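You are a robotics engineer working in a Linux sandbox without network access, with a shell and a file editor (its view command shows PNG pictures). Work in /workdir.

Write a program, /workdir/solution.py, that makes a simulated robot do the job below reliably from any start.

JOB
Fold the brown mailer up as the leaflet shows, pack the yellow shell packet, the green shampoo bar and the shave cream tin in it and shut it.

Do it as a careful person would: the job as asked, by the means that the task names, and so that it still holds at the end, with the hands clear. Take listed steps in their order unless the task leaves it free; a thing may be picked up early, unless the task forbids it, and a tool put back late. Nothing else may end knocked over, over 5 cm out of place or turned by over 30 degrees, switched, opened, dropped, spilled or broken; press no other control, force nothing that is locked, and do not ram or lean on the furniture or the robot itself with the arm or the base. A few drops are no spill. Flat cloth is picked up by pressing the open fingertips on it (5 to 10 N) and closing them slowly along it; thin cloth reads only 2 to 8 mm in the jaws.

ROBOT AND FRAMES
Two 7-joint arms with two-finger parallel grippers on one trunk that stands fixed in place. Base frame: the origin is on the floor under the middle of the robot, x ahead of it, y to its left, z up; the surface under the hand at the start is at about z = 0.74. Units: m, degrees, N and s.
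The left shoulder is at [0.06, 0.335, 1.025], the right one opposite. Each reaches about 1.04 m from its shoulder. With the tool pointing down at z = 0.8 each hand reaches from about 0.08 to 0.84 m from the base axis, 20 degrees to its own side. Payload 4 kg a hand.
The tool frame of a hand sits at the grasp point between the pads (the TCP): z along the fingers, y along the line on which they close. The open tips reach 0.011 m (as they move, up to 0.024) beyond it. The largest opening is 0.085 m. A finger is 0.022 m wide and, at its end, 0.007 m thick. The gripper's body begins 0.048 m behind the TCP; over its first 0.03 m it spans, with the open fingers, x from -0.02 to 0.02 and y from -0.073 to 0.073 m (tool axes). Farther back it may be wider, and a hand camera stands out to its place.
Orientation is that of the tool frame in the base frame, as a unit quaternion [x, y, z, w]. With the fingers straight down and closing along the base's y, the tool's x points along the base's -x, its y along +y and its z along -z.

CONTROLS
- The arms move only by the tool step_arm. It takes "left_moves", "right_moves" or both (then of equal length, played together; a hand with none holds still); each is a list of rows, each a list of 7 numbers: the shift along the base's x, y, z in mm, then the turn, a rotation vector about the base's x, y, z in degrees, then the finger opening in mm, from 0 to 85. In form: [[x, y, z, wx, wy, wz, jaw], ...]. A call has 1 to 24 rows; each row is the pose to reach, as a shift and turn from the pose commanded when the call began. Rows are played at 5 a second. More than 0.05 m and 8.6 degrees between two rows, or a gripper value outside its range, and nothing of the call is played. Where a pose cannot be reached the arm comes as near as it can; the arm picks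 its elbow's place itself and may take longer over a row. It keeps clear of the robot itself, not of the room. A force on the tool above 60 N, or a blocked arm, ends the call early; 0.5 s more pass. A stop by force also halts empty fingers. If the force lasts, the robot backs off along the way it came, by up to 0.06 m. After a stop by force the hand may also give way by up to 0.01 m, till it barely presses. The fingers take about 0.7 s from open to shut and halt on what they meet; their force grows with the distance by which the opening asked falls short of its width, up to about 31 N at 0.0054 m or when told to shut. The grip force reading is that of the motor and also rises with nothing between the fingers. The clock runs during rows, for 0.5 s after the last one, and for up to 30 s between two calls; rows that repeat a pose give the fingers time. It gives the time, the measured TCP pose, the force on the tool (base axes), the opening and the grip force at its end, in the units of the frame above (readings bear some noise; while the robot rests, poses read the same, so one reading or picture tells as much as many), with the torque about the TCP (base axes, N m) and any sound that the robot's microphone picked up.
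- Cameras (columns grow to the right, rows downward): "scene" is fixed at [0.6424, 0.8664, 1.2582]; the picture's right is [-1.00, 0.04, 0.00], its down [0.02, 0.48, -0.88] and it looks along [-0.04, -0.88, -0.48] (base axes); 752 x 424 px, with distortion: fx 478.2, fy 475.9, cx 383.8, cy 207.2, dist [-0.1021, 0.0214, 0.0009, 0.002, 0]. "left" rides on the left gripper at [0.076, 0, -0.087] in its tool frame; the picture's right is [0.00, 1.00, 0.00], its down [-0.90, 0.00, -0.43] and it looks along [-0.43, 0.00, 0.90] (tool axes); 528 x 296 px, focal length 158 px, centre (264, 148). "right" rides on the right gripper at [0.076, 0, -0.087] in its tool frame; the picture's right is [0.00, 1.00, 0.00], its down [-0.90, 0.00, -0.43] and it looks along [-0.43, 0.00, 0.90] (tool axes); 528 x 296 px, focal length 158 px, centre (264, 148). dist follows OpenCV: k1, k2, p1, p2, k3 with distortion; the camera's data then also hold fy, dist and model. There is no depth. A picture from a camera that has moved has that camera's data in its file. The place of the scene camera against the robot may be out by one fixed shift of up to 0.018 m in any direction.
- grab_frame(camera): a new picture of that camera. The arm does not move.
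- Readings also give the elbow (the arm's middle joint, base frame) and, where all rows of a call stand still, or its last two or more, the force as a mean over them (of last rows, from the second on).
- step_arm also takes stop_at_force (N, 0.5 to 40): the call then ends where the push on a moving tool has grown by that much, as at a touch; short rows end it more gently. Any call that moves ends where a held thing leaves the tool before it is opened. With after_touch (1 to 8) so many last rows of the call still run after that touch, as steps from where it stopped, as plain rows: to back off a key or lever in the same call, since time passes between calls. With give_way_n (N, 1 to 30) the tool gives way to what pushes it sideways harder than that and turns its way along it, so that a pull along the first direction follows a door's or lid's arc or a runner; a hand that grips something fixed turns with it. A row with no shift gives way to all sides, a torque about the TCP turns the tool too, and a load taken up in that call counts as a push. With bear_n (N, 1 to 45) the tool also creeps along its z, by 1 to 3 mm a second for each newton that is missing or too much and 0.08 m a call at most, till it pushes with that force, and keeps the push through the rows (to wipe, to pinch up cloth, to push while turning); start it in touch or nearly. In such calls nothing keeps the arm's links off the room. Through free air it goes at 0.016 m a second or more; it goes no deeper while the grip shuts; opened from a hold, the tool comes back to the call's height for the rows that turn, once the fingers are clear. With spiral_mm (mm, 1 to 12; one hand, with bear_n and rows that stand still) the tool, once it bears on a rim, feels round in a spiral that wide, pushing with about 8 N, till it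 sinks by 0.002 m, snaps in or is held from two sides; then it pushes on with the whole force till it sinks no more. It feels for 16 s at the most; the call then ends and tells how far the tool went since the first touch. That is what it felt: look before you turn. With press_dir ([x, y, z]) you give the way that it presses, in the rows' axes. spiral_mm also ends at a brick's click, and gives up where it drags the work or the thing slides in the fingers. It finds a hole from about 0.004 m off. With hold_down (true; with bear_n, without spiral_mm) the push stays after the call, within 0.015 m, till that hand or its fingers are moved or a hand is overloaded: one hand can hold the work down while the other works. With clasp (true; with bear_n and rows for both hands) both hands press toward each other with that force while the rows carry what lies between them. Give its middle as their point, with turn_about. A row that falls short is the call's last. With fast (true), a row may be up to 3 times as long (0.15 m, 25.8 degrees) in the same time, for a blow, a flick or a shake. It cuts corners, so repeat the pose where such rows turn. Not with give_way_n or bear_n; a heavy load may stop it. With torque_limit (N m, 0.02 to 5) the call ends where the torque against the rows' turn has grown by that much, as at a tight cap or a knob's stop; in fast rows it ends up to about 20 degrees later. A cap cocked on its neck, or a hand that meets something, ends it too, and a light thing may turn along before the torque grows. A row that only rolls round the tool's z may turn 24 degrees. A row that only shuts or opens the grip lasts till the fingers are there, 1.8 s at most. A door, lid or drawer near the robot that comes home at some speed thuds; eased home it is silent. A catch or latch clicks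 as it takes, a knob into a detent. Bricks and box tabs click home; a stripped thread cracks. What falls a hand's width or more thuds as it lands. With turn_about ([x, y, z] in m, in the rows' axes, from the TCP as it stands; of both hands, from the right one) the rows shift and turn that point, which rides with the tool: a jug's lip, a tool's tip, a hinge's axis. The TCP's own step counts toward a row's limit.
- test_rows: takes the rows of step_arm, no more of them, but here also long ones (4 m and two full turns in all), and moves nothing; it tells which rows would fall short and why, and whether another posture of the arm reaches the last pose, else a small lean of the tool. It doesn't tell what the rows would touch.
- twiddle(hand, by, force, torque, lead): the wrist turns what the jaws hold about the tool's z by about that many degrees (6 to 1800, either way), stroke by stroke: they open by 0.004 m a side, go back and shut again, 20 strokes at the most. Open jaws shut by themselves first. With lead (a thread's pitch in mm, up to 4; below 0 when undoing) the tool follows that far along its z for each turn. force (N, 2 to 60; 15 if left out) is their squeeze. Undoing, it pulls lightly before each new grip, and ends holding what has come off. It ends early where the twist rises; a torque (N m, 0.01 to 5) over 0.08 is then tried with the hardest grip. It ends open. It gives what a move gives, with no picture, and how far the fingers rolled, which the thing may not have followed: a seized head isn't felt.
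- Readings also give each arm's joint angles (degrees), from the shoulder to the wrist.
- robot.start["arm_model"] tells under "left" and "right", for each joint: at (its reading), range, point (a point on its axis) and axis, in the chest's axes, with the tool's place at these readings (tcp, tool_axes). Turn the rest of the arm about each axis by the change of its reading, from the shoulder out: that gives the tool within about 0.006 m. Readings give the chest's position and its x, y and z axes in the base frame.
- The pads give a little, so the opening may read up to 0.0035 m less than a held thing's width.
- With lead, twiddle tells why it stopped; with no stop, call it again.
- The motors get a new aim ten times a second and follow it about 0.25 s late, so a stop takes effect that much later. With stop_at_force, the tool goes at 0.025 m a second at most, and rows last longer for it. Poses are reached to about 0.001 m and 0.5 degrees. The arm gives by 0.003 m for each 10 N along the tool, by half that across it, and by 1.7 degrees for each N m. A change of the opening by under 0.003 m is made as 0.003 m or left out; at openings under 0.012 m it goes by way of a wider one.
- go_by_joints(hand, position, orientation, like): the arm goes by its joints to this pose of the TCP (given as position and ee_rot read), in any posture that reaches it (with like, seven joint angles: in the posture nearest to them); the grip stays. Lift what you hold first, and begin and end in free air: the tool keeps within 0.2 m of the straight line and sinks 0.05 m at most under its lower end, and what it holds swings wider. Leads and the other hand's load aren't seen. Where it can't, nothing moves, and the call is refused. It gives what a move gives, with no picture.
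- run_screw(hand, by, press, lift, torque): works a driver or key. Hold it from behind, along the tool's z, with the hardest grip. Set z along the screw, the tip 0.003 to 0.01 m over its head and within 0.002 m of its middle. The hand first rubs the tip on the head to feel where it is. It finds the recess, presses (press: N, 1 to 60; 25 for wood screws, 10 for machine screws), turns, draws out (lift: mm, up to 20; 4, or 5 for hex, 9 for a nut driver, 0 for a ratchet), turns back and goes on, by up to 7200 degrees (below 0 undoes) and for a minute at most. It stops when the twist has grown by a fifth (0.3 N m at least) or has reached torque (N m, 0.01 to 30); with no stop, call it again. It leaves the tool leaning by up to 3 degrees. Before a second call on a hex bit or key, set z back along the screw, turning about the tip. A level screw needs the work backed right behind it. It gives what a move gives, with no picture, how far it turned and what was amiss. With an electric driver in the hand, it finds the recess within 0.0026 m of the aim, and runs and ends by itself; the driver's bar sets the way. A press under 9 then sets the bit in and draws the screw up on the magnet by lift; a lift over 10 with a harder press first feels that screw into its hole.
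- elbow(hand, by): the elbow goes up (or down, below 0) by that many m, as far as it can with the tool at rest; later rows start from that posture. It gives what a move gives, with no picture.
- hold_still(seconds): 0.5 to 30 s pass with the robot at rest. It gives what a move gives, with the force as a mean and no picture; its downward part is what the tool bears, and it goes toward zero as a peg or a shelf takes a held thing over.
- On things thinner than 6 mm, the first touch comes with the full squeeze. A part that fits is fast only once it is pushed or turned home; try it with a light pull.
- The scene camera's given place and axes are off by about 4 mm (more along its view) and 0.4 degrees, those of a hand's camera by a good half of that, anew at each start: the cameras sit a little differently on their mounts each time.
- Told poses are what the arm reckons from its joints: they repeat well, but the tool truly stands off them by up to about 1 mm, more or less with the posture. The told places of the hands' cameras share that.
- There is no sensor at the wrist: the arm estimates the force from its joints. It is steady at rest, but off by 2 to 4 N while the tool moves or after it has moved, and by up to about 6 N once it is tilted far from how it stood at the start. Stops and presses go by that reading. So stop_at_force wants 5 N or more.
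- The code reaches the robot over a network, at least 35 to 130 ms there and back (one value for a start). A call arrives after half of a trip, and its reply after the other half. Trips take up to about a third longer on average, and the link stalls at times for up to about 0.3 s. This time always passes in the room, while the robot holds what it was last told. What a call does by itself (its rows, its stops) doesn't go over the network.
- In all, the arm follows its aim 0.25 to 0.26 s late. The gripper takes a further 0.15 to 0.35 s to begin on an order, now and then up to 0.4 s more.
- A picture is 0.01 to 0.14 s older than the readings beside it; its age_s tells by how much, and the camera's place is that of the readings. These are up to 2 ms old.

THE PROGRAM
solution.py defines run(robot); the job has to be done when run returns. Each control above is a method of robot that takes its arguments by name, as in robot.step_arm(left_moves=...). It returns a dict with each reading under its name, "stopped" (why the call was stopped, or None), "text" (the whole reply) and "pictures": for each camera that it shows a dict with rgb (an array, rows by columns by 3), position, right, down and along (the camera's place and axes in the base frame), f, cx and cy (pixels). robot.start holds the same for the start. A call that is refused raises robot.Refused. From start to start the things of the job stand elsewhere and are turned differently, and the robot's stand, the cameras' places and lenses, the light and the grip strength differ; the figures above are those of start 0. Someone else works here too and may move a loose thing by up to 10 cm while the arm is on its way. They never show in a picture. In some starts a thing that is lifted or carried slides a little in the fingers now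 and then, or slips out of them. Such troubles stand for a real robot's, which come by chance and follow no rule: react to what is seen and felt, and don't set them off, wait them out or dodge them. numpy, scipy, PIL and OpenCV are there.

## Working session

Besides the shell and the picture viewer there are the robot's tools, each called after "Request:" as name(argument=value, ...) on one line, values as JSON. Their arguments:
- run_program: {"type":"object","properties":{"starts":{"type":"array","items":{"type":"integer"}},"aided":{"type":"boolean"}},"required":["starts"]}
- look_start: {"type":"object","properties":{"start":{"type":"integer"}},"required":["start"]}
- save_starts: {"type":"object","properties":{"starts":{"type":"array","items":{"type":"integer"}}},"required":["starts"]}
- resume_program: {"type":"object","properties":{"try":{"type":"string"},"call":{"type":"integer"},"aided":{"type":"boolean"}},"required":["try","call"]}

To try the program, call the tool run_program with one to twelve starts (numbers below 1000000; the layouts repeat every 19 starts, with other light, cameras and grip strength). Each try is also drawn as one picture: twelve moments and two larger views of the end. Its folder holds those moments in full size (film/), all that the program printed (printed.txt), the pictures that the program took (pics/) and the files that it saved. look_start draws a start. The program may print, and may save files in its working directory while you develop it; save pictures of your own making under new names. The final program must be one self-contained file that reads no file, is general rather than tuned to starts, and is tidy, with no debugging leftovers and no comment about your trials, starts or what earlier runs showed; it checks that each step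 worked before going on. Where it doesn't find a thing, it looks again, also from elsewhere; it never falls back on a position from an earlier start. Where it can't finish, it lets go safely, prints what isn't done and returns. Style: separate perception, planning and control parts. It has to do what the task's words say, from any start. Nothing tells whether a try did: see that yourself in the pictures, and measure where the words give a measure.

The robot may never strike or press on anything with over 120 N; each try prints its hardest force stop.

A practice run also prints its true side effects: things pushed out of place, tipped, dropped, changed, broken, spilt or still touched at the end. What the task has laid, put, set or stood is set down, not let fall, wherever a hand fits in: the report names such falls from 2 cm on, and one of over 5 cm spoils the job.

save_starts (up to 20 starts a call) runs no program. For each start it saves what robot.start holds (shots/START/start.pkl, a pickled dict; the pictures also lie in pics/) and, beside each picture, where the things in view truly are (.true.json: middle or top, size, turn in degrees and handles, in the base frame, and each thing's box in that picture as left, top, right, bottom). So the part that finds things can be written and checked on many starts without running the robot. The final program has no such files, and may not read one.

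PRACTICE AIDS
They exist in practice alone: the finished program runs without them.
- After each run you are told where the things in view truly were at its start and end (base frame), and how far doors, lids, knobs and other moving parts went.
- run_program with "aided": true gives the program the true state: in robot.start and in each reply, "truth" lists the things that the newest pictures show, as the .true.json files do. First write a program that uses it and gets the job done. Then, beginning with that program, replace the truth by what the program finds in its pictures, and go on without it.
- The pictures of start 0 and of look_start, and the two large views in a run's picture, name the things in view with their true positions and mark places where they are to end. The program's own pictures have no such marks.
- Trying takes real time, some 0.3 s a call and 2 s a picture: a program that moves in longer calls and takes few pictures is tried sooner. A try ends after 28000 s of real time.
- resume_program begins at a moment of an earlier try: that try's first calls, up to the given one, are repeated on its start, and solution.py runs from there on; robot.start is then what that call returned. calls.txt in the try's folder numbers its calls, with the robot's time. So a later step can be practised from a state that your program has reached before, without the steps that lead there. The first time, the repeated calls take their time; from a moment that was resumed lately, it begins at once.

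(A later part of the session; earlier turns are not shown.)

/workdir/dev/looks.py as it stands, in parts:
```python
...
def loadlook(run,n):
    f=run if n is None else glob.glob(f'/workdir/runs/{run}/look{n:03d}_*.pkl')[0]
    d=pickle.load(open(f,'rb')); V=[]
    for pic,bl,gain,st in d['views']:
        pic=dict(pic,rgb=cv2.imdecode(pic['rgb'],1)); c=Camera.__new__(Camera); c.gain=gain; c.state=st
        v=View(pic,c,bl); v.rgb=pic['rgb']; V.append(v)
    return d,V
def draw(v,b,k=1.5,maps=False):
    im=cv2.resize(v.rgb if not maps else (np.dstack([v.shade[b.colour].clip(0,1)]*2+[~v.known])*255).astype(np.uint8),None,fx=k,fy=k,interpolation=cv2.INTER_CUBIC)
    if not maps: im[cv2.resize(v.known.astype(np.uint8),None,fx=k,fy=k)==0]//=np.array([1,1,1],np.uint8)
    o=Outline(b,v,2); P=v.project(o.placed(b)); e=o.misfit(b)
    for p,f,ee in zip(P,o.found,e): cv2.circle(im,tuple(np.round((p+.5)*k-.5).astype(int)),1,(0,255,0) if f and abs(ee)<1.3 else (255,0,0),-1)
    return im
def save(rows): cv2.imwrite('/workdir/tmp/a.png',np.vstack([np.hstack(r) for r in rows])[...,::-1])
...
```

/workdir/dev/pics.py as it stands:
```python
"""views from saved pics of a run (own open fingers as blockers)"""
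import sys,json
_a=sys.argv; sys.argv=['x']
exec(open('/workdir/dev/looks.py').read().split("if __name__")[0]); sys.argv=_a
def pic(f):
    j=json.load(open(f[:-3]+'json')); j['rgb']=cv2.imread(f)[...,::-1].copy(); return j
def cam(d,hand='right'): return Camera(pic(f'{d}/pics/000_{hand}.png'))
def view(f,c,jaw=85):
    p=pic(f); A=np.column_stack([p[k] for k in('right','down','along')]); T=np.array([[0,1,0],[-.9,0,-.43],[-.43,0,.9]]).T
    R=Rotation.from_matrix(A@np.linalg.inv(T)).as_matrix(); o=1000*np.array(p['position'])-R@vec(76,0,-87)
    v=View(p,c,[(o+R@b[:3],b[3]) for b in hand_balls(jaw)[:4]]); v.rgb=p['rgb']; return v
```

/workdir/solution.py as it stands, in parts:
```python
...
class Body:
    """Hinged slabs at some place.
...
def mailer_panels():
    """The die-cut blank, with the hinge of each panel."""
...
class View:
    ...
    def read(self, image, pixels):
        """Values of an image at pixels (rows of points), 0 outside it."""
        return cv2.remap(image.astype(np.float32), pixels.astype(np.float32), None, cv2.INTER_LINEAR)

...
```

Request:
run_program(starts=[77123,1075,1156,1018,1123,1032,1028,1115], aided=true)

```text
start 77123: the program ran to its end; ended at 858 s after 492 calls; force stops 0; side effects: none; picture: runs/062_start77123/film.png
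truly, at the start (base frame, m): brown mailer middle [0.53, 0.045, 0.741], turned -67.0 degrees; yellow shell packet middle [0.595, -0.305, 0.756], turned -64.0 degrees; brown mailer inside top [0.534, 0.047, 0.743], turned -67.0 degrees; green shampoo bar middle [0.523, -0.339, 0.756], turned -64.0 degrees; shave cream tin middle [0.451, -0.374, 0.756], turned -64.0 degrees; brown mailer front wall middle [0.444, 0.008, 0.741], turned to 0.0 degrees (shut 90.0, open 0.0); brown mailer left front ear middle [0.397, 0.12, 0.741], turned to -0.0 degrees (shut 90.0, open 0.0); brown mailer right front ear middle [0.493, -0.103, 0.741], turned to -0.0 degrees (shut 90.0, open 0.0); brown mailer left outer wall middle [0.478, 0.169, 0.741], turned to -0.0 degrees (shut 90.0, open 0.0); brown mailer left wall top middle [0.462, 0.204, 0.741], turned to 0.0 degrees (shut 90.0, open 0.0); brown goods board middle [0.523, -0.339, 0.744], turned -64.0 degrees; brown mailer left inner wall middle [0.447, 0.239, 0.741], turned to 0.0 degrees (shut 90.0, open 0.0); brown mailer right outer wall middle [0.583, -0.078, 0.741], turned to -0.0 degrees (shut 90.0, open 0.0); brown mailer back wall middle [0.617, 0.083, 0.741], turned to -0.0 degrees (shut 90.0, open 0.0); brown mailer left back ear middle [0.568, 0.194, 0.741], turned to 0.0 degrees (shut 90.0, open 0.0); brown mailer right wall top middle [0.598, -0.113, 0.741], turned to 0.0 degrees (shut 90.0, open 0.0)
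truly, at the end (base frame, m): brown mailer middle [0.464, 0.223, 0.741], turned -90.0 degrees; brown mailer right wall top middle [0.464, 0.127, 0.812], turned to 91.1 degrees (shut 90.0, open 0.0); brown mailer right outer wall middle [0.464, 0.124, 0.777], turned to 89.6 degrees (shut 90.0, open 0.0); brown mailer right lid wing middle [0.465, 0.14, 0.784], turned to 98.4 degrees (shut 90.0, open 0.0); brown mailer right inner wall middle [0.464, 0.131, 0.777], turned to 88.3 degrees (shut 90.0, open 0.0); brown mailer left wall top middle [0.465, 0.318, 0.812], turned to 92.8 degrees (shut 90.0, open 0.0); brown mailer left outer wall middle [0.465, 0.321, 0.777], turned to 89.6 degrees (shut 90.0, open 0.0); brown mailer left front ear middle [0.432, 0.318, 0.776], turned to 89.5 degrees (shut 90.0, open 0.0); brown mailer left lid wing middle [0.466, 0.306, 0.784], turned to 97.4 degrees (shut 90.0, open 0.0); brown mailer lid middle [0.464, 0.223, 0.81], turned to 91.2 degrees (shut 90.0, open 0.0); brown mailer front wall middle [0.405, 0.223, 0.777], turned to 89.3 degrees (shut 90.0, open 0.0); brown mailer tuck flap middle [0.408, 0.223, 0.776], turned to 88.4 degrees (shut 90.0, open 0.0); brown mailer back wall middle [0.523, 0.222, 0.777], turned to 91.1 degrees (shut 90.0, open 0.0); teal t-shirt middle [0.71, 0.593, 0.772], its own corners (two of the hem, then the upper outer ends) [[0.715, 0.514, 0.741], [0.707, 0.586, 0.741], [0.809, 0.643, 0.741], [0.634, 0.538, 0.741]], the middle of its top edge [0.733, 0.677, 0.745], 20% lying open
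truly, parts that move: brown mailer front wall turns from 90 (shut) to 0 (open) degrees: 0 at the start, 0 to 163 on the way, 89.3 at the end; brown mailer left front ear turns from 90 (shut) to 0 (open) degrees: -0 at the start, -78.8 to 143.7 on the way, 89.5 at the end; brown mailer right front ear turns from 90 (shut) to 0 (open) degrees: -0 at the start, -78.8 to 143.5 on the way, 89.5 at the end; brown mailer left outer wall turns from 90 (shut) to 0 (open) degrees: -0 at the start, -0 to 90.3 on the way, 89.6 at the end; brown mailer left wall top turns from 90 (shut) to 0 (open) degrees: 0 at the start, -0.3 to 99.4 on the way, 92.8 at the end; brown mailer left inner wall turns from 90 (shut) to 0 (open) degrees: 0 at the start, 0 to 99.7 on the way, 86.7 at the end; brown mailer right outer wall turns from 90 (shut) to 0 (open) degrees: -0 at the start, -0 to 90.4 on the way, 89.6 at the end; brown mailer back wall turns from 90 (shut) to 0 (open) degrees: -0 at the start, -0 to 162.4 on the way, 91.1 at the end
Trying to pack the yellow shell packet: what was carried has left the fingers.
The mailer is folded, packed and shut.

start 1075: the program ran to its end; ended at 232 s after 150 calls; force stops 0; side effects: none; picture: runs/062_start1075/film.png
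truly, at the start (base frame, m): brown mailer middle [0.428, 0.174, 0.741], turned -109.0 degrees; yellow shell packet middle [0.557, -0.282, 0.756], turned -144.0 degrees; brown mailer inside top [0.432, 0.173, 0.743], turned -109.0 degrees; green shampoo bar middle [0.509, -0.218, 0.756], turned -144.0 degrees; shave cream tin middle [0.462, -0.154, 0.756], turned -144.0 degrees; brown mailer back wall middle [0.517, 0.143, 0.741], turned to -0.0 degrees (shut 90.0, open 0.0); brown goods board middle [0.509, -0.218, 0.744], turned -144.0 degrees; brown mailer lid middle [0.605, 0.113, 0.741], turned to -0.0 degrees (shut 90.0, open 0.0); brown mailer left back ear middle [0.556, 0.259, 0.741], turned to 0.0 degrees (shut 90.0, open 0.0); brown mailer right back ear middle [0.476, 0.029, 0.741], turned to 0.0 degrees (shut 90.0, open 0.0); brown mailer left lid wing middle [0.642, 0.22, 0.741], turned to 0.0 degrees (shut 90.0, open 0.0); brown mailer right lid wing middle [0.568, 0.006, 0.741], turned to 0.0 degrees (shut 90.0, open 0.0); brown mailer left outer wall middle [0.472, 0.301, 0.741], turned to -0.0 degrees (shut 90.0, open 0.0); brown mailer right outer wall middle [0.384, 0.048, 0.741], turned to -0.0 degrees (shut 90.0, open 0.0); brown mailer tuck flap middle [0.689, 0.084, 0.741], turned to -0.0 degrees (shut 90.0, open 0.0); brown mailer left wall top middle [0.485, 0.338, 0.741], turned to 0.0 degrees (shut 90.0, open 0.0)
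truly, at the end (base frame, m): brown mailer middle [0.458, 0.221, 0.772], turned -92.0 degrees; yellow shell packet middle [0.557, -0.282, 0.756], turned -144.0 degrees; brown mailer inside top [0.462, 0.221, 0.771], turned -92.0 degrees; green shampoo bar middle [0.509, -0.218, 0.756], turned -144.0 degrees; shave cream tin middle [0.462, -0.154, 0.756], turned -144.0 degrees; brown mailer right inner wall middle [0.451, 0.01, 0.772], turned to 0.1 degrees (shut 90.0, open 0.0); brown mailer right front ear middle [0.41, 0.102, 0.836], turned to -13.5 degrees (shut 90.0, open 0.0); brown mailer right wall top middle [0.452, 0.048, 0.772], turned to -0.0 degrees (shut 90.0, open 0.0); brown mailer right outer wall middle [0.453, 0.087, 0.772], turned to 0.1 degrees (shut 90.0, open 0.0); brown mailer right back ear middle [0.538, 0.097, 0.742], turned to 0.1 degrees (shut 90.0, open 0.0); brown mailer left front ear middle [0.418, 0.343, 0.836], turned to -13.5 degrees (shut 90.0, open 0.0); brown mailer front wall middle [0.42, 0.222, 0.835], turned to 80.8 degrees (shut 90.0, open 0.0); brown mailer right lid wing middle [0.633, 0.102, 0.742], turned to 0.1 degrees (shut 90.0, open 0.0); brown goods board middle [0.509, -0.218, 0.744], turned -144.0 degrees; brown mailer left inner wall middle [0.465, 0.432, 0.772], turned to 0.0 degrees (shut 90.0, open 0.0); brown mailer left wall top middle [0.463, 0.394, 0.772], turned to -0.1 degrees (shut 90.0, open 0.0)
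truly, parts that move: brown mailer back wall turns from 90 (shut) to 0 (open) degrees: -0 at the start, -0 to 81.2 on the way, 30.6 at the end; brown mailer lid turns from 90 (shut) to 0 (open) degrees: -0 at the start, -0 to 11.2 on the way, 1.5 at the end; brown mailer left back ear turns from 90 (shut) to 0 (open) degrees: 0 at the start, 0 to 0.1 on the way, 0.1 at the end; brown mailer right back ear turns from 90 (shut) to 0 (open) degrees: 0 at the start, 0 to 0.1 on the way, 0.1 at the end; brown mailer left lid wing turns from 90 (shut) to 0 (open) degrees: 0 at the start, 0 to 0 on the way, 0 at the end; brown mailer right lid wing turns from 90 (shut) to 0 (open) degrees: 0 at the start, 0 to 0.1 on the way, 0.1 at the end; brown mailer left outer wall turns from 90 (shut) to 0 (open) degrees: -0 at the start, -0 to 0.1 on the way, 0 at the end; brown mailer right outer wall turns from 90 (shut) to 0 (open) degrees: -0 at the start, -0 to 0.6 on the way, 0.1 at the end
Trying to fold the back wall up: the mailer cannot be made out.
Trying to crease both walls: the mailer cannot be made out.
Trying to crease both walls: the mailer cannot be made out.
Trying to crease both walls: the mailer cannot be made out.
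Trying to crease both walls: the mailer cannot be made out.
Not done: crease both walls; fold the right ears in; fold the left ears in; set the front and back wall upright; roll the right wall over; roll the left wall over; pack the yellow shell packet; pack the green shampoo bar; pack the shave cream tin; fold the tuck flap in; fold the left wing in; fold the right wing in; shut the lid.

start 1156: the program ran to its end; ended at 832 s after 471 calls; force stops 0; side effects: none; picture: runs/062_start1156/film.png
truly, at the start (base frame, m): brown mailer middle [0.507, 0.048, 0.741], turned -21.0 degrees; yellow shell packet middle [0.495, -0.221, 0.756], turned 23.0 degrees; brown mailer inside top [0.509, 0.052, 0.743], turned -21.0 degrees; green shampoo bar middle [0.526, -0.295, 0.756], turned 23.0 degrees; shave cream tin middle [0.557, -0.369, 0.756], turned 23.0 degrees; brown mailer left outer wall middle [0.382, 0.095, 0.741], turned to -0.0 degrees (shut 90.0, open 0.0); brown mailer left back ear middle [0.426, 0.178, 0.741], turned to 0.0 degrees (shut 90.0, open 0.0); brown mailer back wall middle [0.54, 0.136, 0.741], turned to -0.0 degrees (shut 90.0, open 0.0); brown mailer left wall top middle [0.345, 0.109, 0.741], turned to -0.0 degrees (shut 90.0, open 0.0); brown mailer left inner wall middle [0.309, 0.122, 0.741], turned to -0.0 degrees (shut 90.0, open 0.0); brown mailer left front ear middle [0.361, 0.003, 0.741], turned to -0.0 degrees (shut 90.0, open 0.0); brown mailer left lid wing middle [0.467, 0.263, 0.741], turned to 0.0 degrees (shut 90.0, open 0.0); brown mailer front wall middle [0.474, -0.04, 0.741], turned to 0.0 degrees (shut 90.0, open 0.0); brown goods board middle [0.526, -0.295, 0.744], turned 23.0 degrees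; brown mailer lid middle [0.573, 0.223, 0.741], turned to -0.0 degrees (shut 90.0, open 0.0); brown mailer right back ear middle [0.653, 0.092, 0.741], turned to 0.0 degrees (shut 90.0, open 0.0)
truly, at the end (base frame, m): brown mailer middle [0.47, 0.222, 0.741], turned -93.0 degrees; brown mailer right wall top middle [0.465, 0.127, 0.812], turned to 93.6 degrees (shut 90.0, open 0.0); brown mailer right outer wall middle [0.465, 0.124, 0.777], turned to 89.6 degrees (shut 90.0, open 0.0); brown mailer right lid wing middle [0.467, 0.138, 0.784], turned to 96.8 degrees (shut 90.0, open 0.0); brown mailer right inner wall middle [0.466, 0.131, 0.777], turned to 85.8 degrees (shut 90.0, open 0.0); brown mailer left wall top middle [0.474, 0.317, 0.812], turned to 93.7 degrees (shut 90.0, open 0.0); brown mailer left outer wall middle [0.474, 0.321, 0.777], turned to 89.6 degrees (shut 90.0, open 0.0); brown mailer left lid wing middle [0.475, 0.305, 0.784], turned to 98.1 degrees (shut 90.0, open 0.0); brown mailer lid middle [0.47, 0.222, 0.81], turned to 91.2 degrees (shut 90.0, open 0.0); brown mailer front wall middle [0.41, 0.225, 0.777], turned to 89.3 degrees (shut 90.0, open 0.0); brown mailer tuck flap middle [0.413, 0.225, 0.776], turned to 88.4 degrees (shut 90.0, open 0.0); brown mailer back wall middle [0.528, 0.22, 0.777], turned to 91.0 degrees (shut 90.0, open 0.0); teal t-shirt middle [0.711, 0.643, 0.772], its own corners (two of the hem, then the upper outer ends) [[0.715, 0.564, 0.741], [0.707, 0.636, 0.741], [0.809, 0.692, 0.741], [0.634, 0.588, 0.741]], the middle of its top edge [0.734, 0.727, 0.745], 20% lying open; brown goods board middle [0.526, -0.295, 0.744], turned 23.0 degrees
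truly, parts that move: brown mailer left outer wall turns from 90 (shut) to 0 (open) degrees: -0 at the start, -0 to 90.3 on the way, 89.6 at the end; brown mailer left back ear turns from 90 (shut) to 0 (open) degrees: 0 at the start, -78 to 150.5 on the way, 89.5 at the end; brown mailer back wall turns from 90 (shut) to 0 (open) degrees: -0 at the start, -0 to 162.4 on the way, 91 at the end; brown mailer left wall top turns from 90 (shut) to 0 (open) degrees: -0 at the start, -0.4 to 99.4 on the way, 93.7 at the end; brown mailer left inner wall turns from 90 (shut) to 0 (open) degrees: -0 at the start, -0 to 109.8 on the way, 85.7 at the end; brown mailer left front ear turns from 90 (shut) to 0 (open) degrees: -0 at the start, -78.8 to 143.7 on the way, 89.5 at the end; brown mailer left lid wing turns from 90 (shut) to 0 (open) degrees: 0 at the start, -11.3 to 168.5 on the way, 98.1 at the end; brown mailer front wall turns from 90 (shut) to 0 (open) degrees: 0 at the start, 0 to 163.1 on the way, 89.3 at the end
The mailer is folded, packed and shut.

start 1018: the program ran to its end; ended at 800 s after 444 calls; force stops 0; side effects: none; picture: runs/062_start1018/film.png
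truly, at the start (base frame, m): brown mailer middle [0.428, 0.175, 0.741], turned -109.0 degrees; yellow shell packet middle [0.557, -0.282, 0.756], turned -144.0 degrees; brown mailer inside top [0.431, 0.173, 0.743], turned -109.0 degrees; green shampoo bar middle [0.51, -0.218, 0.756], turned -144.0 degrees; shave cream tin middle [0.462, -0.154, 0.756], turned -144.0 degrees; brown goods board middle [0.51, -0.218, 0.744], turned -144.0 degrees; brown mailer back wall middle [0.517, 0.144, 0.741], turned to -0.0 degrees (shut 90.0, open 0.0); brown mailer left back ear middle [0.556, 0.259, 0.741], turned to 0.0 degrees (shut 90.0, open 0.0); brown mailer lid middle [0.605, 0.113, 0.741], turned to -0.0 degrees (shut 90.0, open 0.0); brown mailer left outer wall middle [0.472, 0.301, 0.741], turned to -0.0 degrees (shut 90.0, open 0.0); brown mailer left lid wing middle [0.642, 0.22, 0.741], turned to 0.0 degrees (shut 90.0, open 0.0); brown mailer left wall top middle [0.484, 0.338, 0.741], turned to 0.0 degrees (shut 90.0, open 0.0); brown mailer right back ear middle [0.476, 0.029, 0.741], turned to 0.0 degrees (shut 90.0, open 0.0); brown mailer right lid wing middle [0.568, 0.006, 0.741], turned to 0.0 degrees (shut 90.0, open 0.0); brown mailer front wall middle [0.339, 0.206, 0.741], turned to 0.0 degrees (shut 90.0, open 0.0); brown mailer right inner wall middle [0.358, -0.025, 0.741], turned to 0.0 degrees (shut 90.0, open 0.0)
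truly, at the end (base frame, m): brown mailer middle [0.464, 0.223, 0.741], turned -95.0 degrees; brown mailer right wall top middle [0.456, 0.129, 0.812], turned to 92.4 degrees (shut 90.0, open 0.0); brown mailer right outer wall middle [0.456, 0.125, 0.777], turned to 89.6 degrees (shut 90.0, open 0.0); brown mailer right lid wing middle [0.459, 0.14, 0.784], turned to 96.6 degrees (shut 90.0, open 0.0); brown mailer right inner wall middle [0.457, 0.132, 0.777], turned to 87.1 degrees (shut 90.0, open 0.0); brown mailer left wall top middle [0.472, 0.318, 0.812], turned to 93.7 degrees (shut 90.0, open 0.0); brown mailer left outer wall middle [0.472, 0.322, 0.777], turned to 89.6 degrees (shut 90.0, open 0.0); brown mailer left lid wing middle [0.472, 0.307, 0.784], turned to 96.6 degrees (shut 90.0, open 0.0); brown mailer lid middle [0.465, 0.223, 0.81], turned to 91.2 degrees (shut 90.0, open 0.0); brown mailer front wall middle [0.405, 0.228, 0.777], turned to 89.3 degrees (shut 90.0, open 0.0); brown mailer tuck flap middle [0.408, 0.228, 0.776], turned to 88.4 degrees (shut 90.0, open 0.0); brown mailer back wall middle [0.522, 0.219, 0.777], turned to 91.1 degrees (shut 90.0, open 0.0); brown goods board middle [0.51, -0.218, 0.744], turned -144.0 degrees; teal t-shirt middle [0.66, 0.743, 0.772], its own corners (two of the hem, then the upper outer ends) [[0.665, 0.664, 0.741], [0.657, 0.736, 0.741], [0.759, 0.793, 0.741], [0.584, 0.688, 0.741]], the middle of its top edge [0.683, 0.827, 0.745], 20% lying open
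truly, parts that move: brown mailer back wall turns from 90 (shut) to 0 (open) degrees: -0 at the start, -0 to 162.5 on the way, 91.1 at the end; brown mailer left back ear turns from 90 (shut) to 0 (open) degrees: 0 at the start, -78.2 to 148.6 on the way, 89.5 at the end; brown mailer lid turns from 90 (shut) to 0 (open) degrees: -0 at the start, -14.7 to 91.3 on the way, 91.2 at the end; brown mailer left outer wall turns from 90 (shut) to 0 (open) degrees: -0 at the start, -0 to 90.3 on the way, 89.6 at the end; brown mailer left lid wing turns from 90 (shut) to 0 (open) degrees: 0 at the start, -12.1 to 165.7 on the way, 96.6 at the end; brown mailer left wall top turns from 90 (shut) to 0 (open) degrees: 0 at the start, -0.4 to 99.6 on the way, 93.7 at the end; brown mailer right back ear turns from 90 (shut) to 0 (open) degrees: 0 at the start, -78.2 to 144.8 on the way, 89.5 at the end; brown mailer right lid wing turns from 90 (shut) to 0 (open) degrees: 0 at the start, -1.2 to 165.7 on the way, 96.6 at the end
The mailer is folded, packed and shut.

start 1123: the program ran to its end; ended at 814 s after 458 calls; force stops 0; side effects: none; picture: runs/062_start1123/film.png
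truly, at the start (base frame, m): brown mailer middle [0.53, 0.045, 0.741], turned -67.0 degrees; yellow shell packet middle [0.595, -0.305, 0.756], turned -64.0 degrees; brown mailer inside top [0.534, 0.047, 0.743], turned -67.0 degrees; green shampoo bar middle [0.523, -0.339, 0.756], turned -64.0 degrees; shave cream tin middle [0.451, -0.374, 0.756], turned -64.0 degrees; brown goods board middle [0.523, -0.339, 0.744], turned -64.0 degrees; brown mailer left front ear middle [0.397, 0.12, 0.741], turned to -0.0 degrees (shut 90.0, open 0.0); brown mailer left outer wall middle [0.478, 0.169, 0.741], turned to -0.0 degrees (shut 90.0, open 0.0); brown mailer front wall middle [0.444, 0.008, 0.741], turned to 0.0 degrees (shut 90.0, open 0.0); brown mailer left wall top middle [0.462, 0.204, 0.741], turned to 0.0 degrees (shut 90.0, open 0.0); brown mailer left inner wall middle [0.447, 0.239, 0.741], turned to 0.0 degrees (shut 90.0, open 0.0); brown mailer left back ear middle [0.568, 0.194, 0.741], turned to 0.0 degrees (shut 90.0, open 0.0); brown mailer back wall middle [0.617, 0.083, 0.741], turned to -0.0 degrees (shut 90.0, open 0.0); brown mailer right front ear middle [0.493, -0.103, 0.741], turned to -0.0 degrees (shut 90.0, open 0.0); brown mailer right outer wall middle [0.583, -0.078, 0.741], turned to -0.0 degrees (shut 90.0, open 0.0); brown mailer left lid wing middle [0.658, 0.224, 0.741], turned to 0.0 degrees (shut 90.0, open 0.0)
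truly, at the end (base frame, m): brown mailer middle [0.465, 0.226, 0.741], turned -90.0 degrees; brown mailer right wall top middle [0.464, 0.131, 0.812], turned to 90.4 degrees (shut 90.0, open 0.0); brown mailer right outer wall middle [0.464, 0.128, 0.777], turned to 89.6 degrees (shut 90.0, open 0.0); brown mailer right lid wing middle [0.465, 0.142, 0.784], turned to 96.9 degrees (shut 90.0, open 0.0); brown mailer right inner wall middle [0.464, 0.135, 0.777], turned to 89.0 degrees (shut 90.0, open 0.0); brown mailer left wall top middle [0.466, 0.321, 0.812], turned to 93.7 degrees (shut 90.0, open 0.0); brown mailer left outer wall middle [0.466, 0.325, 0.777], turned to 89.6 degrees (shut 90.0, open 0.0); brown mailer left front ear middle [0.433, 0.322, 0.776], turned to 89.5 degrees (shut 90.0, open 0.0); brown mailer left lid wing middle [0.467, 0.31, 0.784], turned to 97.2 degrees (shut 90.0, open 0.0); brown mailer lid middle [0.465, 0.226, 0.81], turned to 91.2 degrees (shut 90.0, open 0.0); brown mailer front wall middle [0.405, 0.227, 0.777], turned to 89.3 degrees (shut 90.0, open 0.0); brown mailer tuck flap middle [0.408, 0.227, 0.776], turned to 88.4 degrees (shut 90.0, open 0.0); brown mailer back wall middle [0.523, 0.226, 0.777], turned to 91.1 degrees (shut 90.0, open 0.0); teal t-shirt middle [0.71, 0.593, 0.772], its own corners (two of the hem, then the upper outer ends) [[0.715, 0.514, 0.741], [0.707, 0.586, 0.741], [0.809, 0.643, 0.741], [0.634, 0.538, 0.741]], the middle of its top edge [0.733, 0.677, 0.745], 20% lying open
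truly, parts that move: brown mailer left front ear turns from 90 (shut) to 0 (open) degrees: -0 at the start, -78.8 to 143.6 on the way, 89.5 at the end; brown mailer left outer wall turns from 90 (shut) to 0 (open) degrees: -0 at the start, -0 to 90.3 on the way, 89.6 at the end; brown mailer front wall turns from 90 (shut) to 0 (open) degrees: 0 at the start, 0 to 163.1 on the way, 89.3 at the end; brown mailer left wall top turns from 90 (shut) to 0 (open) degrees: 0 at the start, -0.3 to 99 on the way, 93.7 at the end; brown mailer left inner wall turns from 90 (shut) to 0 (open) degrees: 0 at the start, 0 to 109.9 on the way, 85.7 at the end; brown mailer left back ear turns from 90 (shut) to 0 (open) degrees: 0 at the start, -77.6 to 149 on the way, 89.5 at the end; brown mailer back wall turns from 90 (shut) to 0 (open) degrees: -0 at the start, -0 to 162.3 on the way, 91.1 at the end; brown mailer right front ear turns from 90 (shut) to 0 (open) degrees: -0 at the start, -78.8 to 143.8 on the way, 89.5 at the end
The mailer is folded, packed and shut.

start 1032: the program ran to its end; ended at 798 s after 447 calls; force stops 0; side effects: none; picture: runs/062_start1032/film.png
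truly, at the start (base frame, m): brown mailer middle [0.436, 0.177, 0.741], turned -111.0 degrees; yellow shell packet middle [0.576, -0.319, 0.756], turned 154.0 degrees; brown mailer inside top [0.44, 0.176, 0.743], turned -111.0 degrees; green shampoo bar middle [0.611, -0.247, 0.756], turned 154.0 degrees; shave cream tin middle [0.646, -0.175, 0.756], turned 154.0 degrees; brown mailer back wall middle [0.524, 0.143, 0.741], turned to -0.0 degrees (shut 90.0, open 0.0); brown mailer left back ear middle [0.567, 0.256, 0.741], turned to 0.0 degrees (shut 90.0, open 0.0); brown mailer left outer wall middle [0.485, 0.302, 0.741], turned to -0.0 degrees (shut 90.0, open 0.0); brown mailer lid middle [0.61, 0.109, 0.741], turned to -0.0 degrees (shut 90.0, open 0.0); brown mailer left wall top middle [0.499, 0.338, 0.741], turned to 0.0 degrees (shut 90.0, open 0.0); brown mailer left lid wing middle [0.652, 0.215, 0.741], turned to 0.0 degrees (shut 90.0, open 0.0); brown mailer front wall middle [0.348, 0.212, 0.741], turned to 0.0 degrees (shut 90.0, open 0.0); brown mailer right back ear middle [0.478, 0.03, 0.741], turned to 0.0 degrees (shut 90.0, open 0.0); brown mailer left front ear middle [0.393, 0.325, 0.741], turned to -0.0 degrees (shut 90.0, open 0.0); brown mailer left inner wall middle [0.513, 0.374, 0.741], turned to 0.0 degrees (shut 90.0, open 0.0); brown mailer right outer wall middle [0.387, 0.053, 0.741], turned to -0.0 degrees (shut 90.0, open 0.0)
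truly, at the end (base frame, m): brown mailer middle [0.467, 0.224, 0.741], turned -94.0 degrees; brown mailer right wall top middle [0.461, 0.129, 0.812], turned to 93.6 degrees (shut 90.0, open 0.0); brown mailer right outer wall middle [0.461, 0.125, 0.777], turned to 89.6 degrees (shut 90.0, open 0.0); brown mailer right lid wing middle [0.463, 0.14, 0.784], turned to 96.5 degrees (shut 90.0, open 0.0); brown mailer right inner wall middle [0.461, 0.132, 0.777], turned to 85.9 degrees (shut 90.0, open 0.0); brown mailer left wall top middle [0.473, 0.319, 0.812], turned to 90.7 degrees (shut 90.0, open 0.0); brown mailer left outer wall middle [0.474, 0.322, 0.777], turned to 89.6 degrees (shut 90.0, open 0.0); brown mailer left lid wing middle [0.474, 0.307, 0.784], turned to 97.6 degrees (shut 90.0, open 0.0); brown mailer lid middle [0.467, 0.224, 0.81], turned to 91.2 degrees (shut 90.0, open 0.0); brown mailer front wall middle [0.408, 0.228, 0.777], turned to 89.3 degrees (shut 90.0, open 0.0); brown mailer tuck flap middle [0.411, 0.227, 0.776], turned to 88.4 degrees (shut 90.0, open 0.0); brown mailer back wall middle [0.525, 0.22, 0.777], turned to 91.1 degrees (shut 90.0, open 0.0); teal t-shirt middle [0.711, 0.693, 0.772], its own corners (two of the hem, then the upper outer ends) [[0.715, 0.614, 0.741], [0.707, 0.686, 0.741], [0.809, 0.742, 0.741], [0.634, 0.638, 0.741]], the middle of its top edge [0.734, 0.777, 0.745], 20% lying open; brown goods board middle [0.611, -0.247, 0.744], turned 154.0 degrees
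truly, parts that move: brown mailer back wall turns from 90 (shut) to 0 (open) degrees: -0 at the start, -0 to 162.2 on the way, 91.1 at the end; brown mailer left back ear turns from 90 (shut) to 0 (open) degrees: 0 at the start, -77.3 to 148 on the way, 89.5 at the end; brown mailer left outer wall turns from 90 (shut) to 0 (open) degrees: -0 at the start, -0 to 90.3 on the way, 89.6 at the end; brown mailer lid turns from 90 (shut) to 0 (open) degrees: -0 at the start, -15.8 to 91.3 on the way, 91.2 at the end; brown mailer left wall top turns from 90 (shut) to 0 (open) degrees: 0 at the start, -0.4 to 99.4 on the way, 90.7 at the end; brown mailer left lid wing turns from 90 (shut) to 0 (open) degrees: 0 at the start, -13.5 to 167.6 on the way, 97.6 at the end; brown mailer front wall turns from 90 (shut) to 0 (open) degrees: 0 at the start, 0 to 163 on the way, 89.3 at the end; brown mailer right back ear turns from 90 (shut) to 0 (open) degrees: 0 at the start, -77.3 to 148.9 on the way, 89.5 at the end
The mailer is folded, packed and shut.

start 1028: the program ran to its end; ended at 815 s after 468 calls; force stops 0; side effects: none; picture: runs/062_start1028/film.png
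truly, at the start (base frame, m): brown mailer middle [0.53, 0.045, 0.741], turned -67.0 degrees; yellow shell packet middle [0.595, -0.305, 0.756], turned -64.0 degrees; brown mailer inside top [0.534, 0.047, 0.743], turned -67.0 degrees; green shampoo bar middle [0.523, -0.339, 0.756], turned -64.0 degrees; shave cream tin middle [0.451, -0.374, 0.756], turned -64.0 degrees; brown mailer back wall middle [0.617, 0.083, 0.741], turned to -0.0 degrees (shut 90.0, open 0.0); brown mailer left outer wall middle [0.478, 0.169, 0.741], turned to -0.0 degrees (shut 90.0, open 0.0); brown mailer left back ear middle [0.568, 0.194, 0.741], turned to 0.0 degrees (shut 90.0, open 0.0); brown mailer left wall top middle [0.462, 0.204, 0.741], turned to 0.0 degrees (shut 90.0, open 0.0); brown mailer front wall middle [0.444, 0.008, 0.741], turned to 0.0 degrees (shut 90.0, open 0.0); brown mailer left front ear middle [0.397, 0.12, 0.741], turned to -0.0 degrees (shut 90.0, open 0.0); brown mailer left inner wall middle [0.447, 0.239, 0.741], turned to 0.0 degrees (shut 90.0, open 0.0); brown mailer lid middle [0.703, 0.119, 0.741], turned to -0.0 degrees (shut 90.0, open 0.0); brown mailer left lid wing middle [0.658, 0.224, 0.741], turned to 0.0 degrees (shut 90.0, open 0.0); brown mailer right back ear middle [0.664, -0.029, 0.741], turned to 0.0 degrees (shut 90.0, open 0.0); brown goods board middle [0.523, -0.339, 0.744], turned -64.0 degrees
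truly, at the end (base frame, m): brown mailer middle [0.468, 0.228, 0.741], turned -90.0 degrees; brown mailer right wall top middle [0.468, 0.133, 0.812], turned to 93.1 degrees (shut 90.0, open 0.0); brown mailer right outer wall middle [0.468, 0.129, 0.777], turned to 89.6 degrees (shut 90.0, open 0.0); brown mailer right lid wing middle [0.469, 0.144, 0.784], turned to 98.2 degrees (shut 90.0, open 0.0); brown mailer right inner wall middle [0.468, 0.136, 0.777], turned to 86.3 degrees (shut 90.0, open 0.0); brown mailer left wall top middle [0.469, 0.323, 0.812], turned to 92.3 degrees (shut 90.0, open 0.0); brown mailer left outer wall middle [0.469, 0.326, 0.777], turned to 89.6 degrees (shut 90.0, open 0.0); brown mailer left lid wing middle [0.47, 0.312, 0.784], turned to 96.5 degrees (shut 90.0, open 0.0); brown mailer lid middle [0.469, 0.228, 0.81], turned to 91.2 degrees (shut 90.0, open 0.0); brown mailer front wall middle [0.409, 0.228, 0.777], turned to 89.3 degrees (shut 90.0, open 0.0); brown mailer tuck flap middle [0.412, 0.228, 0.776], turned to 88.4 degrees (shut 90.0, open 0.0); brown mailer back wall middle [0.527, 0.228, 0.777], turned to 91.1 degrees (shut 90.0, open 0.0); teal t-shirt middle [0.71, 0.593, 0.772], its own corners (two of the hem, then the upper outer ends) [[0.715, 0.514, 0.741], [0.707, 0.586, 0.741], [0.809, 0.643, 0.741], [0.634, 0.538, 0.741]], the middle of its top edge [0.733, 0.677, 0.745], 20% lying open
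truly, parts that move: brown mailer back wall turns from 90 (shut) to 0 (open) degrees: -0 at the start, -0 to 162.2 on the way, 91.1 at the end; brown mailer left outer wall turns from 90 (shut) to 0 (open) degrees: -0 at the start, -0 to 90.3 on the way, 89.6 at the end; brown mailer left back ear turns from 90 (shut) to 0 (open) degrees: 0 at the start, -77.5 to 147.4 on the way, 89.5 at the end; brown mailer left wall top turns from 90 (shut) to 0 (open) degrees: 0 at the start, -0.5 to 99.4 on the way, 92.3 at the end; brown mailer front wall turns from 90 (shut) to 0 (open) degrees: 0 at the start, 0 to 163.2 on the way, 89.3 at the end; brown mailer left front ear turns from 90 (shut) to 0 (open) degrees: -0 at the start, -78.8 to 141.9 on the way, 89.5 at the end; brown mailer left inner wall turns from 90 (shut) to 0 (open) degrees: 0 at the start, 0 to 110 on the way, 87.2 at the end; brown mailer lid turns from 90 (shut) to 0 (open) degrees: -0 at the start, -15.5 to 91.3 on the way, 91.2 at the end
The mailer is folded, packed and shut.

start 1115: the program ran to its end; ended at 866 s after 479 calls; force stops 0; side effects: none; picture: runs/062_start1115/film.png
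truly, at the start (base frame, m): brown mailer middle [0.409, 0.266, 0.741], turned -100.0 degrees; yellow shell packet middle [0.535, -0.149, 0.756], turned 99.0 degrees; brown mailer inside top [0.413, 0.265, 0.743], turned -100.0 degrees; green shampoo bar middle [0.614, -0.136, 0.756], turned 99.0 degrees; shave cream tin middle [0.693, -0.123, 0.756], turned 99.0 degrees; brown mailer back wall middle [0.503, 0.25, 0.741], turned to -0.0 degrees (shut 90.0, open 0.0); brown mailer left back ear middle [0.522, 0.369, 0.741], turned to 0.0 degrees (shut 90.0, open 0.0); brown mailer left outer wall middle [0.432, 0.398, 0.741], turned to -0.0 degrees (shut 90.0, open 0.0); brown mailer lid middle [0.594, 0.234, 0.741], turned to -0.0 degrees (shut 90.0, open 0.0); brown mailer left lid wing middle [0.614, 0.345, 0.741], turned to 0.0 degrees (shut 90.0, open 0.0); brown mailer left wall top middle [0.439, 0.436, 0.741], turned to 0.0 degrees (shut 90.0, open 0.0); brown mailer right back ear middle [0.481, 0.13, 0.741], turned to 0.0 degrees (shut 90.0, open 0.0); brown mailer left inner wall middle [0.446, 0.474, 0.741], turned to 0.0 degrees (shut 90.0, open 0.0); brown mailer front wall middle [0.317, 0.282, 0.741], turned to -0.0 degrees (shut 90.0, open 0.0); brown mailer left front ear middle [0.338, 0.401, 0.741], turned to -0.0 degrees (shut 90.0, open 0.0); brown goods board middle [0.614, -0.136, 0.744], turned 99.0 degrees
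truly, at the end (base frame, m): brown mailer middle [0.47, 0.228, 0.741], turned -90.0 degrees; brown mailer right wall top middle [0.47, 0.132, 0.813], turned to 90.1 degrees (shut 90.0, open 0.0); brown mailer right outer wall middle [0.47, 0.129, 0.777], turned to 89.6 degrees (shut 90.0, open 0.0); brown mailer right lid wing middle [0.472, 0.144, 0.784], turned to 97.9 degrees (shut 90.0, open 0.0); brown mailer right inner wall middle [0.47, 0.136, 0.778], turned to 89.4 degrees (shut 90.0, open 0.0); brown mailer left wall top middle [0.47, 0.323, 0.813], turned to 85.3 degrees (shut 90.0, open 0.0); brown mailer left outer wall middle [0.47, 0.326, 0.777], turned to 89.6 degrees (shut 90.0, open 0.0); brown mailer left lid wing middle [0.471, 0.311, 0.784], turned to 97.6 degrees (shut 90.0, open 0.0); brown mailer lid middle [0.47, 0.228, 0.81], turned to 91.2 degrees (shut 90.0, open 0.0); brown mailer front wall middle [0.411, 0.227, 0.777], turned to 89.3 degrees (shut 90.0, open 0.0); brown mailer tuck flap middle [0.414, 0.228, 0.776], turned to 88.4 degrees (shut 90.0, open 0.0); brown mailer back wall middle [0.529, 0.228, 0.777], turned to 91.1 degrees (shut 90.0, open 0.0); brown goods board middle [0.614, -0.136, 0.744], turned 99.0 degrees; teal t-shirt middle [0.71, 0.793, 0.772], its own corners (two of the hem, then the upper outer ends) [[0.715, 0.714, 0.741], [0.707, 0.786, 0.741], [0.809, 0.843, 0.741], [0.634, 0.738, 0.741]], the middle of its top edge [0.733, 0.877, 0.745], 20% lying open
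truly, parts that move: brown mailer back wall turns from 90 (shut) to 0 (open) degrees: -0 at the start, -0 to 162.3 on the way, 91.1 at the end; brown mailer left back ear turns from 90 (shut) to 0 (open) degrees: 0 at the start, -77.8 to 146.7 on the way, 89.5 at the end; brown mailer left outer wall turns from 90 (shut) to 0 (open) degrees: -0 at the start, -0 to 90.3 on the way, 89.6 at the end; brown mailer lid turns from 90 (shut) to 0 (open) degrees: -0 at the start, -16.8 to 91.3 on the way, 91.2 at the end; brown mailer left lid wing turns from 90 (shut) to 0 (open) degrees: 0 at the start, -10.7 to 167.5 on the way, 97.6 at the end; brown mailer left wall top turns from 90 (shut) to 0 (open) degrees: 0 at the start, -0.4 to 99.2 on the way, 85.3 at the end; brown mailer right back ear turns from 90 (shut) to 0 (open) degrees: 0 at the start, -77.8 to 147.7 on the way, 89.5 at the end; brown mailer left inner wall turns from 90 (shut) to 0 (open) degrees: 0 at the start, 0 to 109.8 on the way, 94.1 at the end
The mailer is folded, packed and shut.
```

```bash
cd /workdir; grep -c "DEV WRAPPER" solution.py; diff src/20_perception.py tmp/20_v1.py | wc -l; grep -n "^==\| L[0-9]\|FAIL" runs/062_start1075/log.txt | cut -c1-160; for s in 77123 1156 1018 1123 1032 1028 1115; do echo $s $(grep -o " ag[0-9.]*" runs/062_start$s/log.txt | sort | head -4) $(grep -c FAIL runs/062_start$s/log.txt); done
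```

```text
1
47
1:== 0 find the mailer and the goods (call 0, 0s real)
3: L1 blank [429. 174.6 -109.7] err [0.5 -0.8 0.6]
4: L2 yellow [555.8 -283.2 748.] [1.2 1.2 -0.5 -0.7] 0
5: L3 green [508.4 -217.7 748.] [0.6 -0.3 0. -0.2] 0
6:== 1 slide the mailer to where both hands reach it (call 5, 16s real)
8: L4 ag0.65 n303 err [-1.2 -0.5 0.]
13: L5 ag0.74 n361 err [-0.9 -0.3 0.1]
15: L6 ag0.81 n387 err [0.1 1.5 0.1]
17: L7 ag0.74 n237 err [-0.3 -0.9 0.1]
18:== 2 fold the front wall up (call 25, 54s real)
21: L8 ag0.71 n255 err [-0.7 0.4 0.2]
27: L9 ag0.71 n176 err [-1.1 0.2 0.6]
36: L10 ag0.77 n214 err [0.2 0.8 0.3] F61/60.0
42: L11 ag0.83 n247 err [-0.4 0.6 0.4] F120/85.8
43:== 3 fold the back wall up (call 54, 122s real)
48: L12 ag0.66 n269 err [0.1 0.2 0.3] F119/85.7
54: L13 ag0.62 n166 err [0.3 0.3 0.4] F119/85.7
61: L14 ag0.40 n86 err [-5.2 1.3 0.5] F119/85.6 B49/41.9 LID0/11.2
64: L15 ag0.16 n43 err [0.6 1.2 0.6] F120/85.6 B56/39.8
65:FAIL the mailer cannot be made out
78: L16 ag0.53 n165 err [-0.3 1.4 0.2] F119/80.8 B59/30.7
79:== 3 fold the back wall up (call 93, 202s real)
80:== 4 crease both walls (call 93, 202s real)
82: L17 ag0.31 n92 err [0. 3.8 0.7] F115/80.8 B57/30.7
83:FAIL the mailer cannot be made out
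95: L18 ag0.56 n171 err [-0.2 1. 0.4] F119/80.8 B59/30.6
96:== 4 crease both walls (call 109, 223s real)
98: L19 ag0.30 n88 err [0.5 3. 0.9] F114/80.8 B60/30.6
99:FAIL the mailer cannot be made out
111: L20 ag0.53 n164 err [0. 1.6 0.3] F120/80.8 B58/30.6
112:== 4 crease both walls (call 125, 243s real)
114: L21 ag0.30 n97 err [0.6 3.5 0.8] F122/80.8 B58/30.6
115:FAIL the mailer cannot be made out
127: L22 ag0.58 n176 err [-0.2 0.9 0.4] F120/80.8 B59/30.6
128:== 4 crease both walls (call 141, 263s real)
130: L23 ag0.30 n88 err [0.8 3. 0.9] F116/80.8 B60/30.6
131:FAIL the mailer cannot be made out
77123 ag0.66 ag0.71 ag0.73 ag0.76 1
1156 ag0.56 ag0.64 ag0.65 ag0.67 0
1018 ag0.69 ag0.70 ag0.72 ag0.72 0
1123 ag0.69 ag0.71 ag0.71 ag0.77 0
1032 ag0.62 ag0.72 ag0.73 ag0.73 0
1028 ag0.65 ag0.69 ag0.72 ag0.75 0
1115 ag0.56 ag0.61 ag0.62 ag0.64 0
```

```bash
cd /workdir; cp tmp/final_v1.py solution.py; sed -n 43,64p runs/062_start1075/log.txt | cut -c1-170; cat > tmp/c11.py <<'E'
import sys; A=sys.argv[1:]
exec(open('/workdir/dev/pics.py').read())
rows=[]
for a in A:
    run,n=a.split(':'); d,V=loadlook(run,int(n)); b=Body(mailer_panels(),'card',**d['result'])
    rows.append([draw(V[0],b,1),draw(V[0],b,1,True),draw(V[1],b,1)])
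save(rows)
E
python3 tmp/c11.py 062_start1075:11 062_start1075:14 062_start1075:15 062_start1075:17
```

```text
== 3 fold the back wall up (call 54, 122s real)
#55 ! stopped in row 4 (left hand): the held thing left the tool; 
#56 87s l:[5 45 112] F[0 0 2] w85 [-0.3 -0.6 0.7] 
#57 90s l:[-110 230 89] F[0 -1 1] w16 r:[60 -110 110] F[0 0 -1] w85 [-0.2 -0.6 0.7] 
#58 92s r:[0 -32 89] F[1 0 0] w85 [-0.3 -0.6 0.7] 
 L12 ag0.66 n269 err [0.1 0.2 0.3] F119/85.7
#61 96s r:[0 0 12] F[2 -2 0] w85 [0.1 0.3 0.4] 
#62 98s r:[-1 0 7] F[1 0 1] w86 [-1.1 0.5 0.1] 
#63 99s r:[-2 0 6] F[8 -5 24] w86 [-1. 0.7 0.2] 
#64 100s r:[-2 0 6] F[6 -4 34] w86 [-1. 0.7 0.2] 
#65 102s l:[-101 270 55] F[0 0 1] w20 [-1. 0.7 0.2] 
 L13 ag0.62 n166 err [0.3 0.3 0.4] F119/85.7
#68 103s l:[-101 270 5] F[-1 -1 1] w20 [0.3 0.3 0.4] 
#69 105s l:[-95 271 0] F[-6 0 0] w20 [0.1 0.5 0.1] 
#70 108s l:[-92 272 4] F[-6 1 0] w20 [0.3 1.2 -0.3] 
#71 110s l:[-91 270 5] F[-7 1 2] w20 [0.1 1.2 -0.6] 
#72 113s l:[-86 269 8] F[-4 0 2] w20 [0.2 1.5 -0.9] B4 LID3
#73 116s l:[-62 208 140] F[-2 1 1] w0 [0.2 1.5 -0.9] B42 LID11
 L14 ag0.40 n86 err [-5.2 1.3 0.5] F119/85.6 B49/41.9 LID0/11.2
#76 119s l:[-63 84 200] F[0 2 5] w0 [-5.2 1.3 0.5] B81 LID9
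#77 121s l:[-62 227 116] F[-1 1 4] w0 [-5.2 1.3 0.5] B40 LID2
 L15 ag0.16 n43 err [0.6 1.2 0.6] F120/85.6 B56/39.8
```

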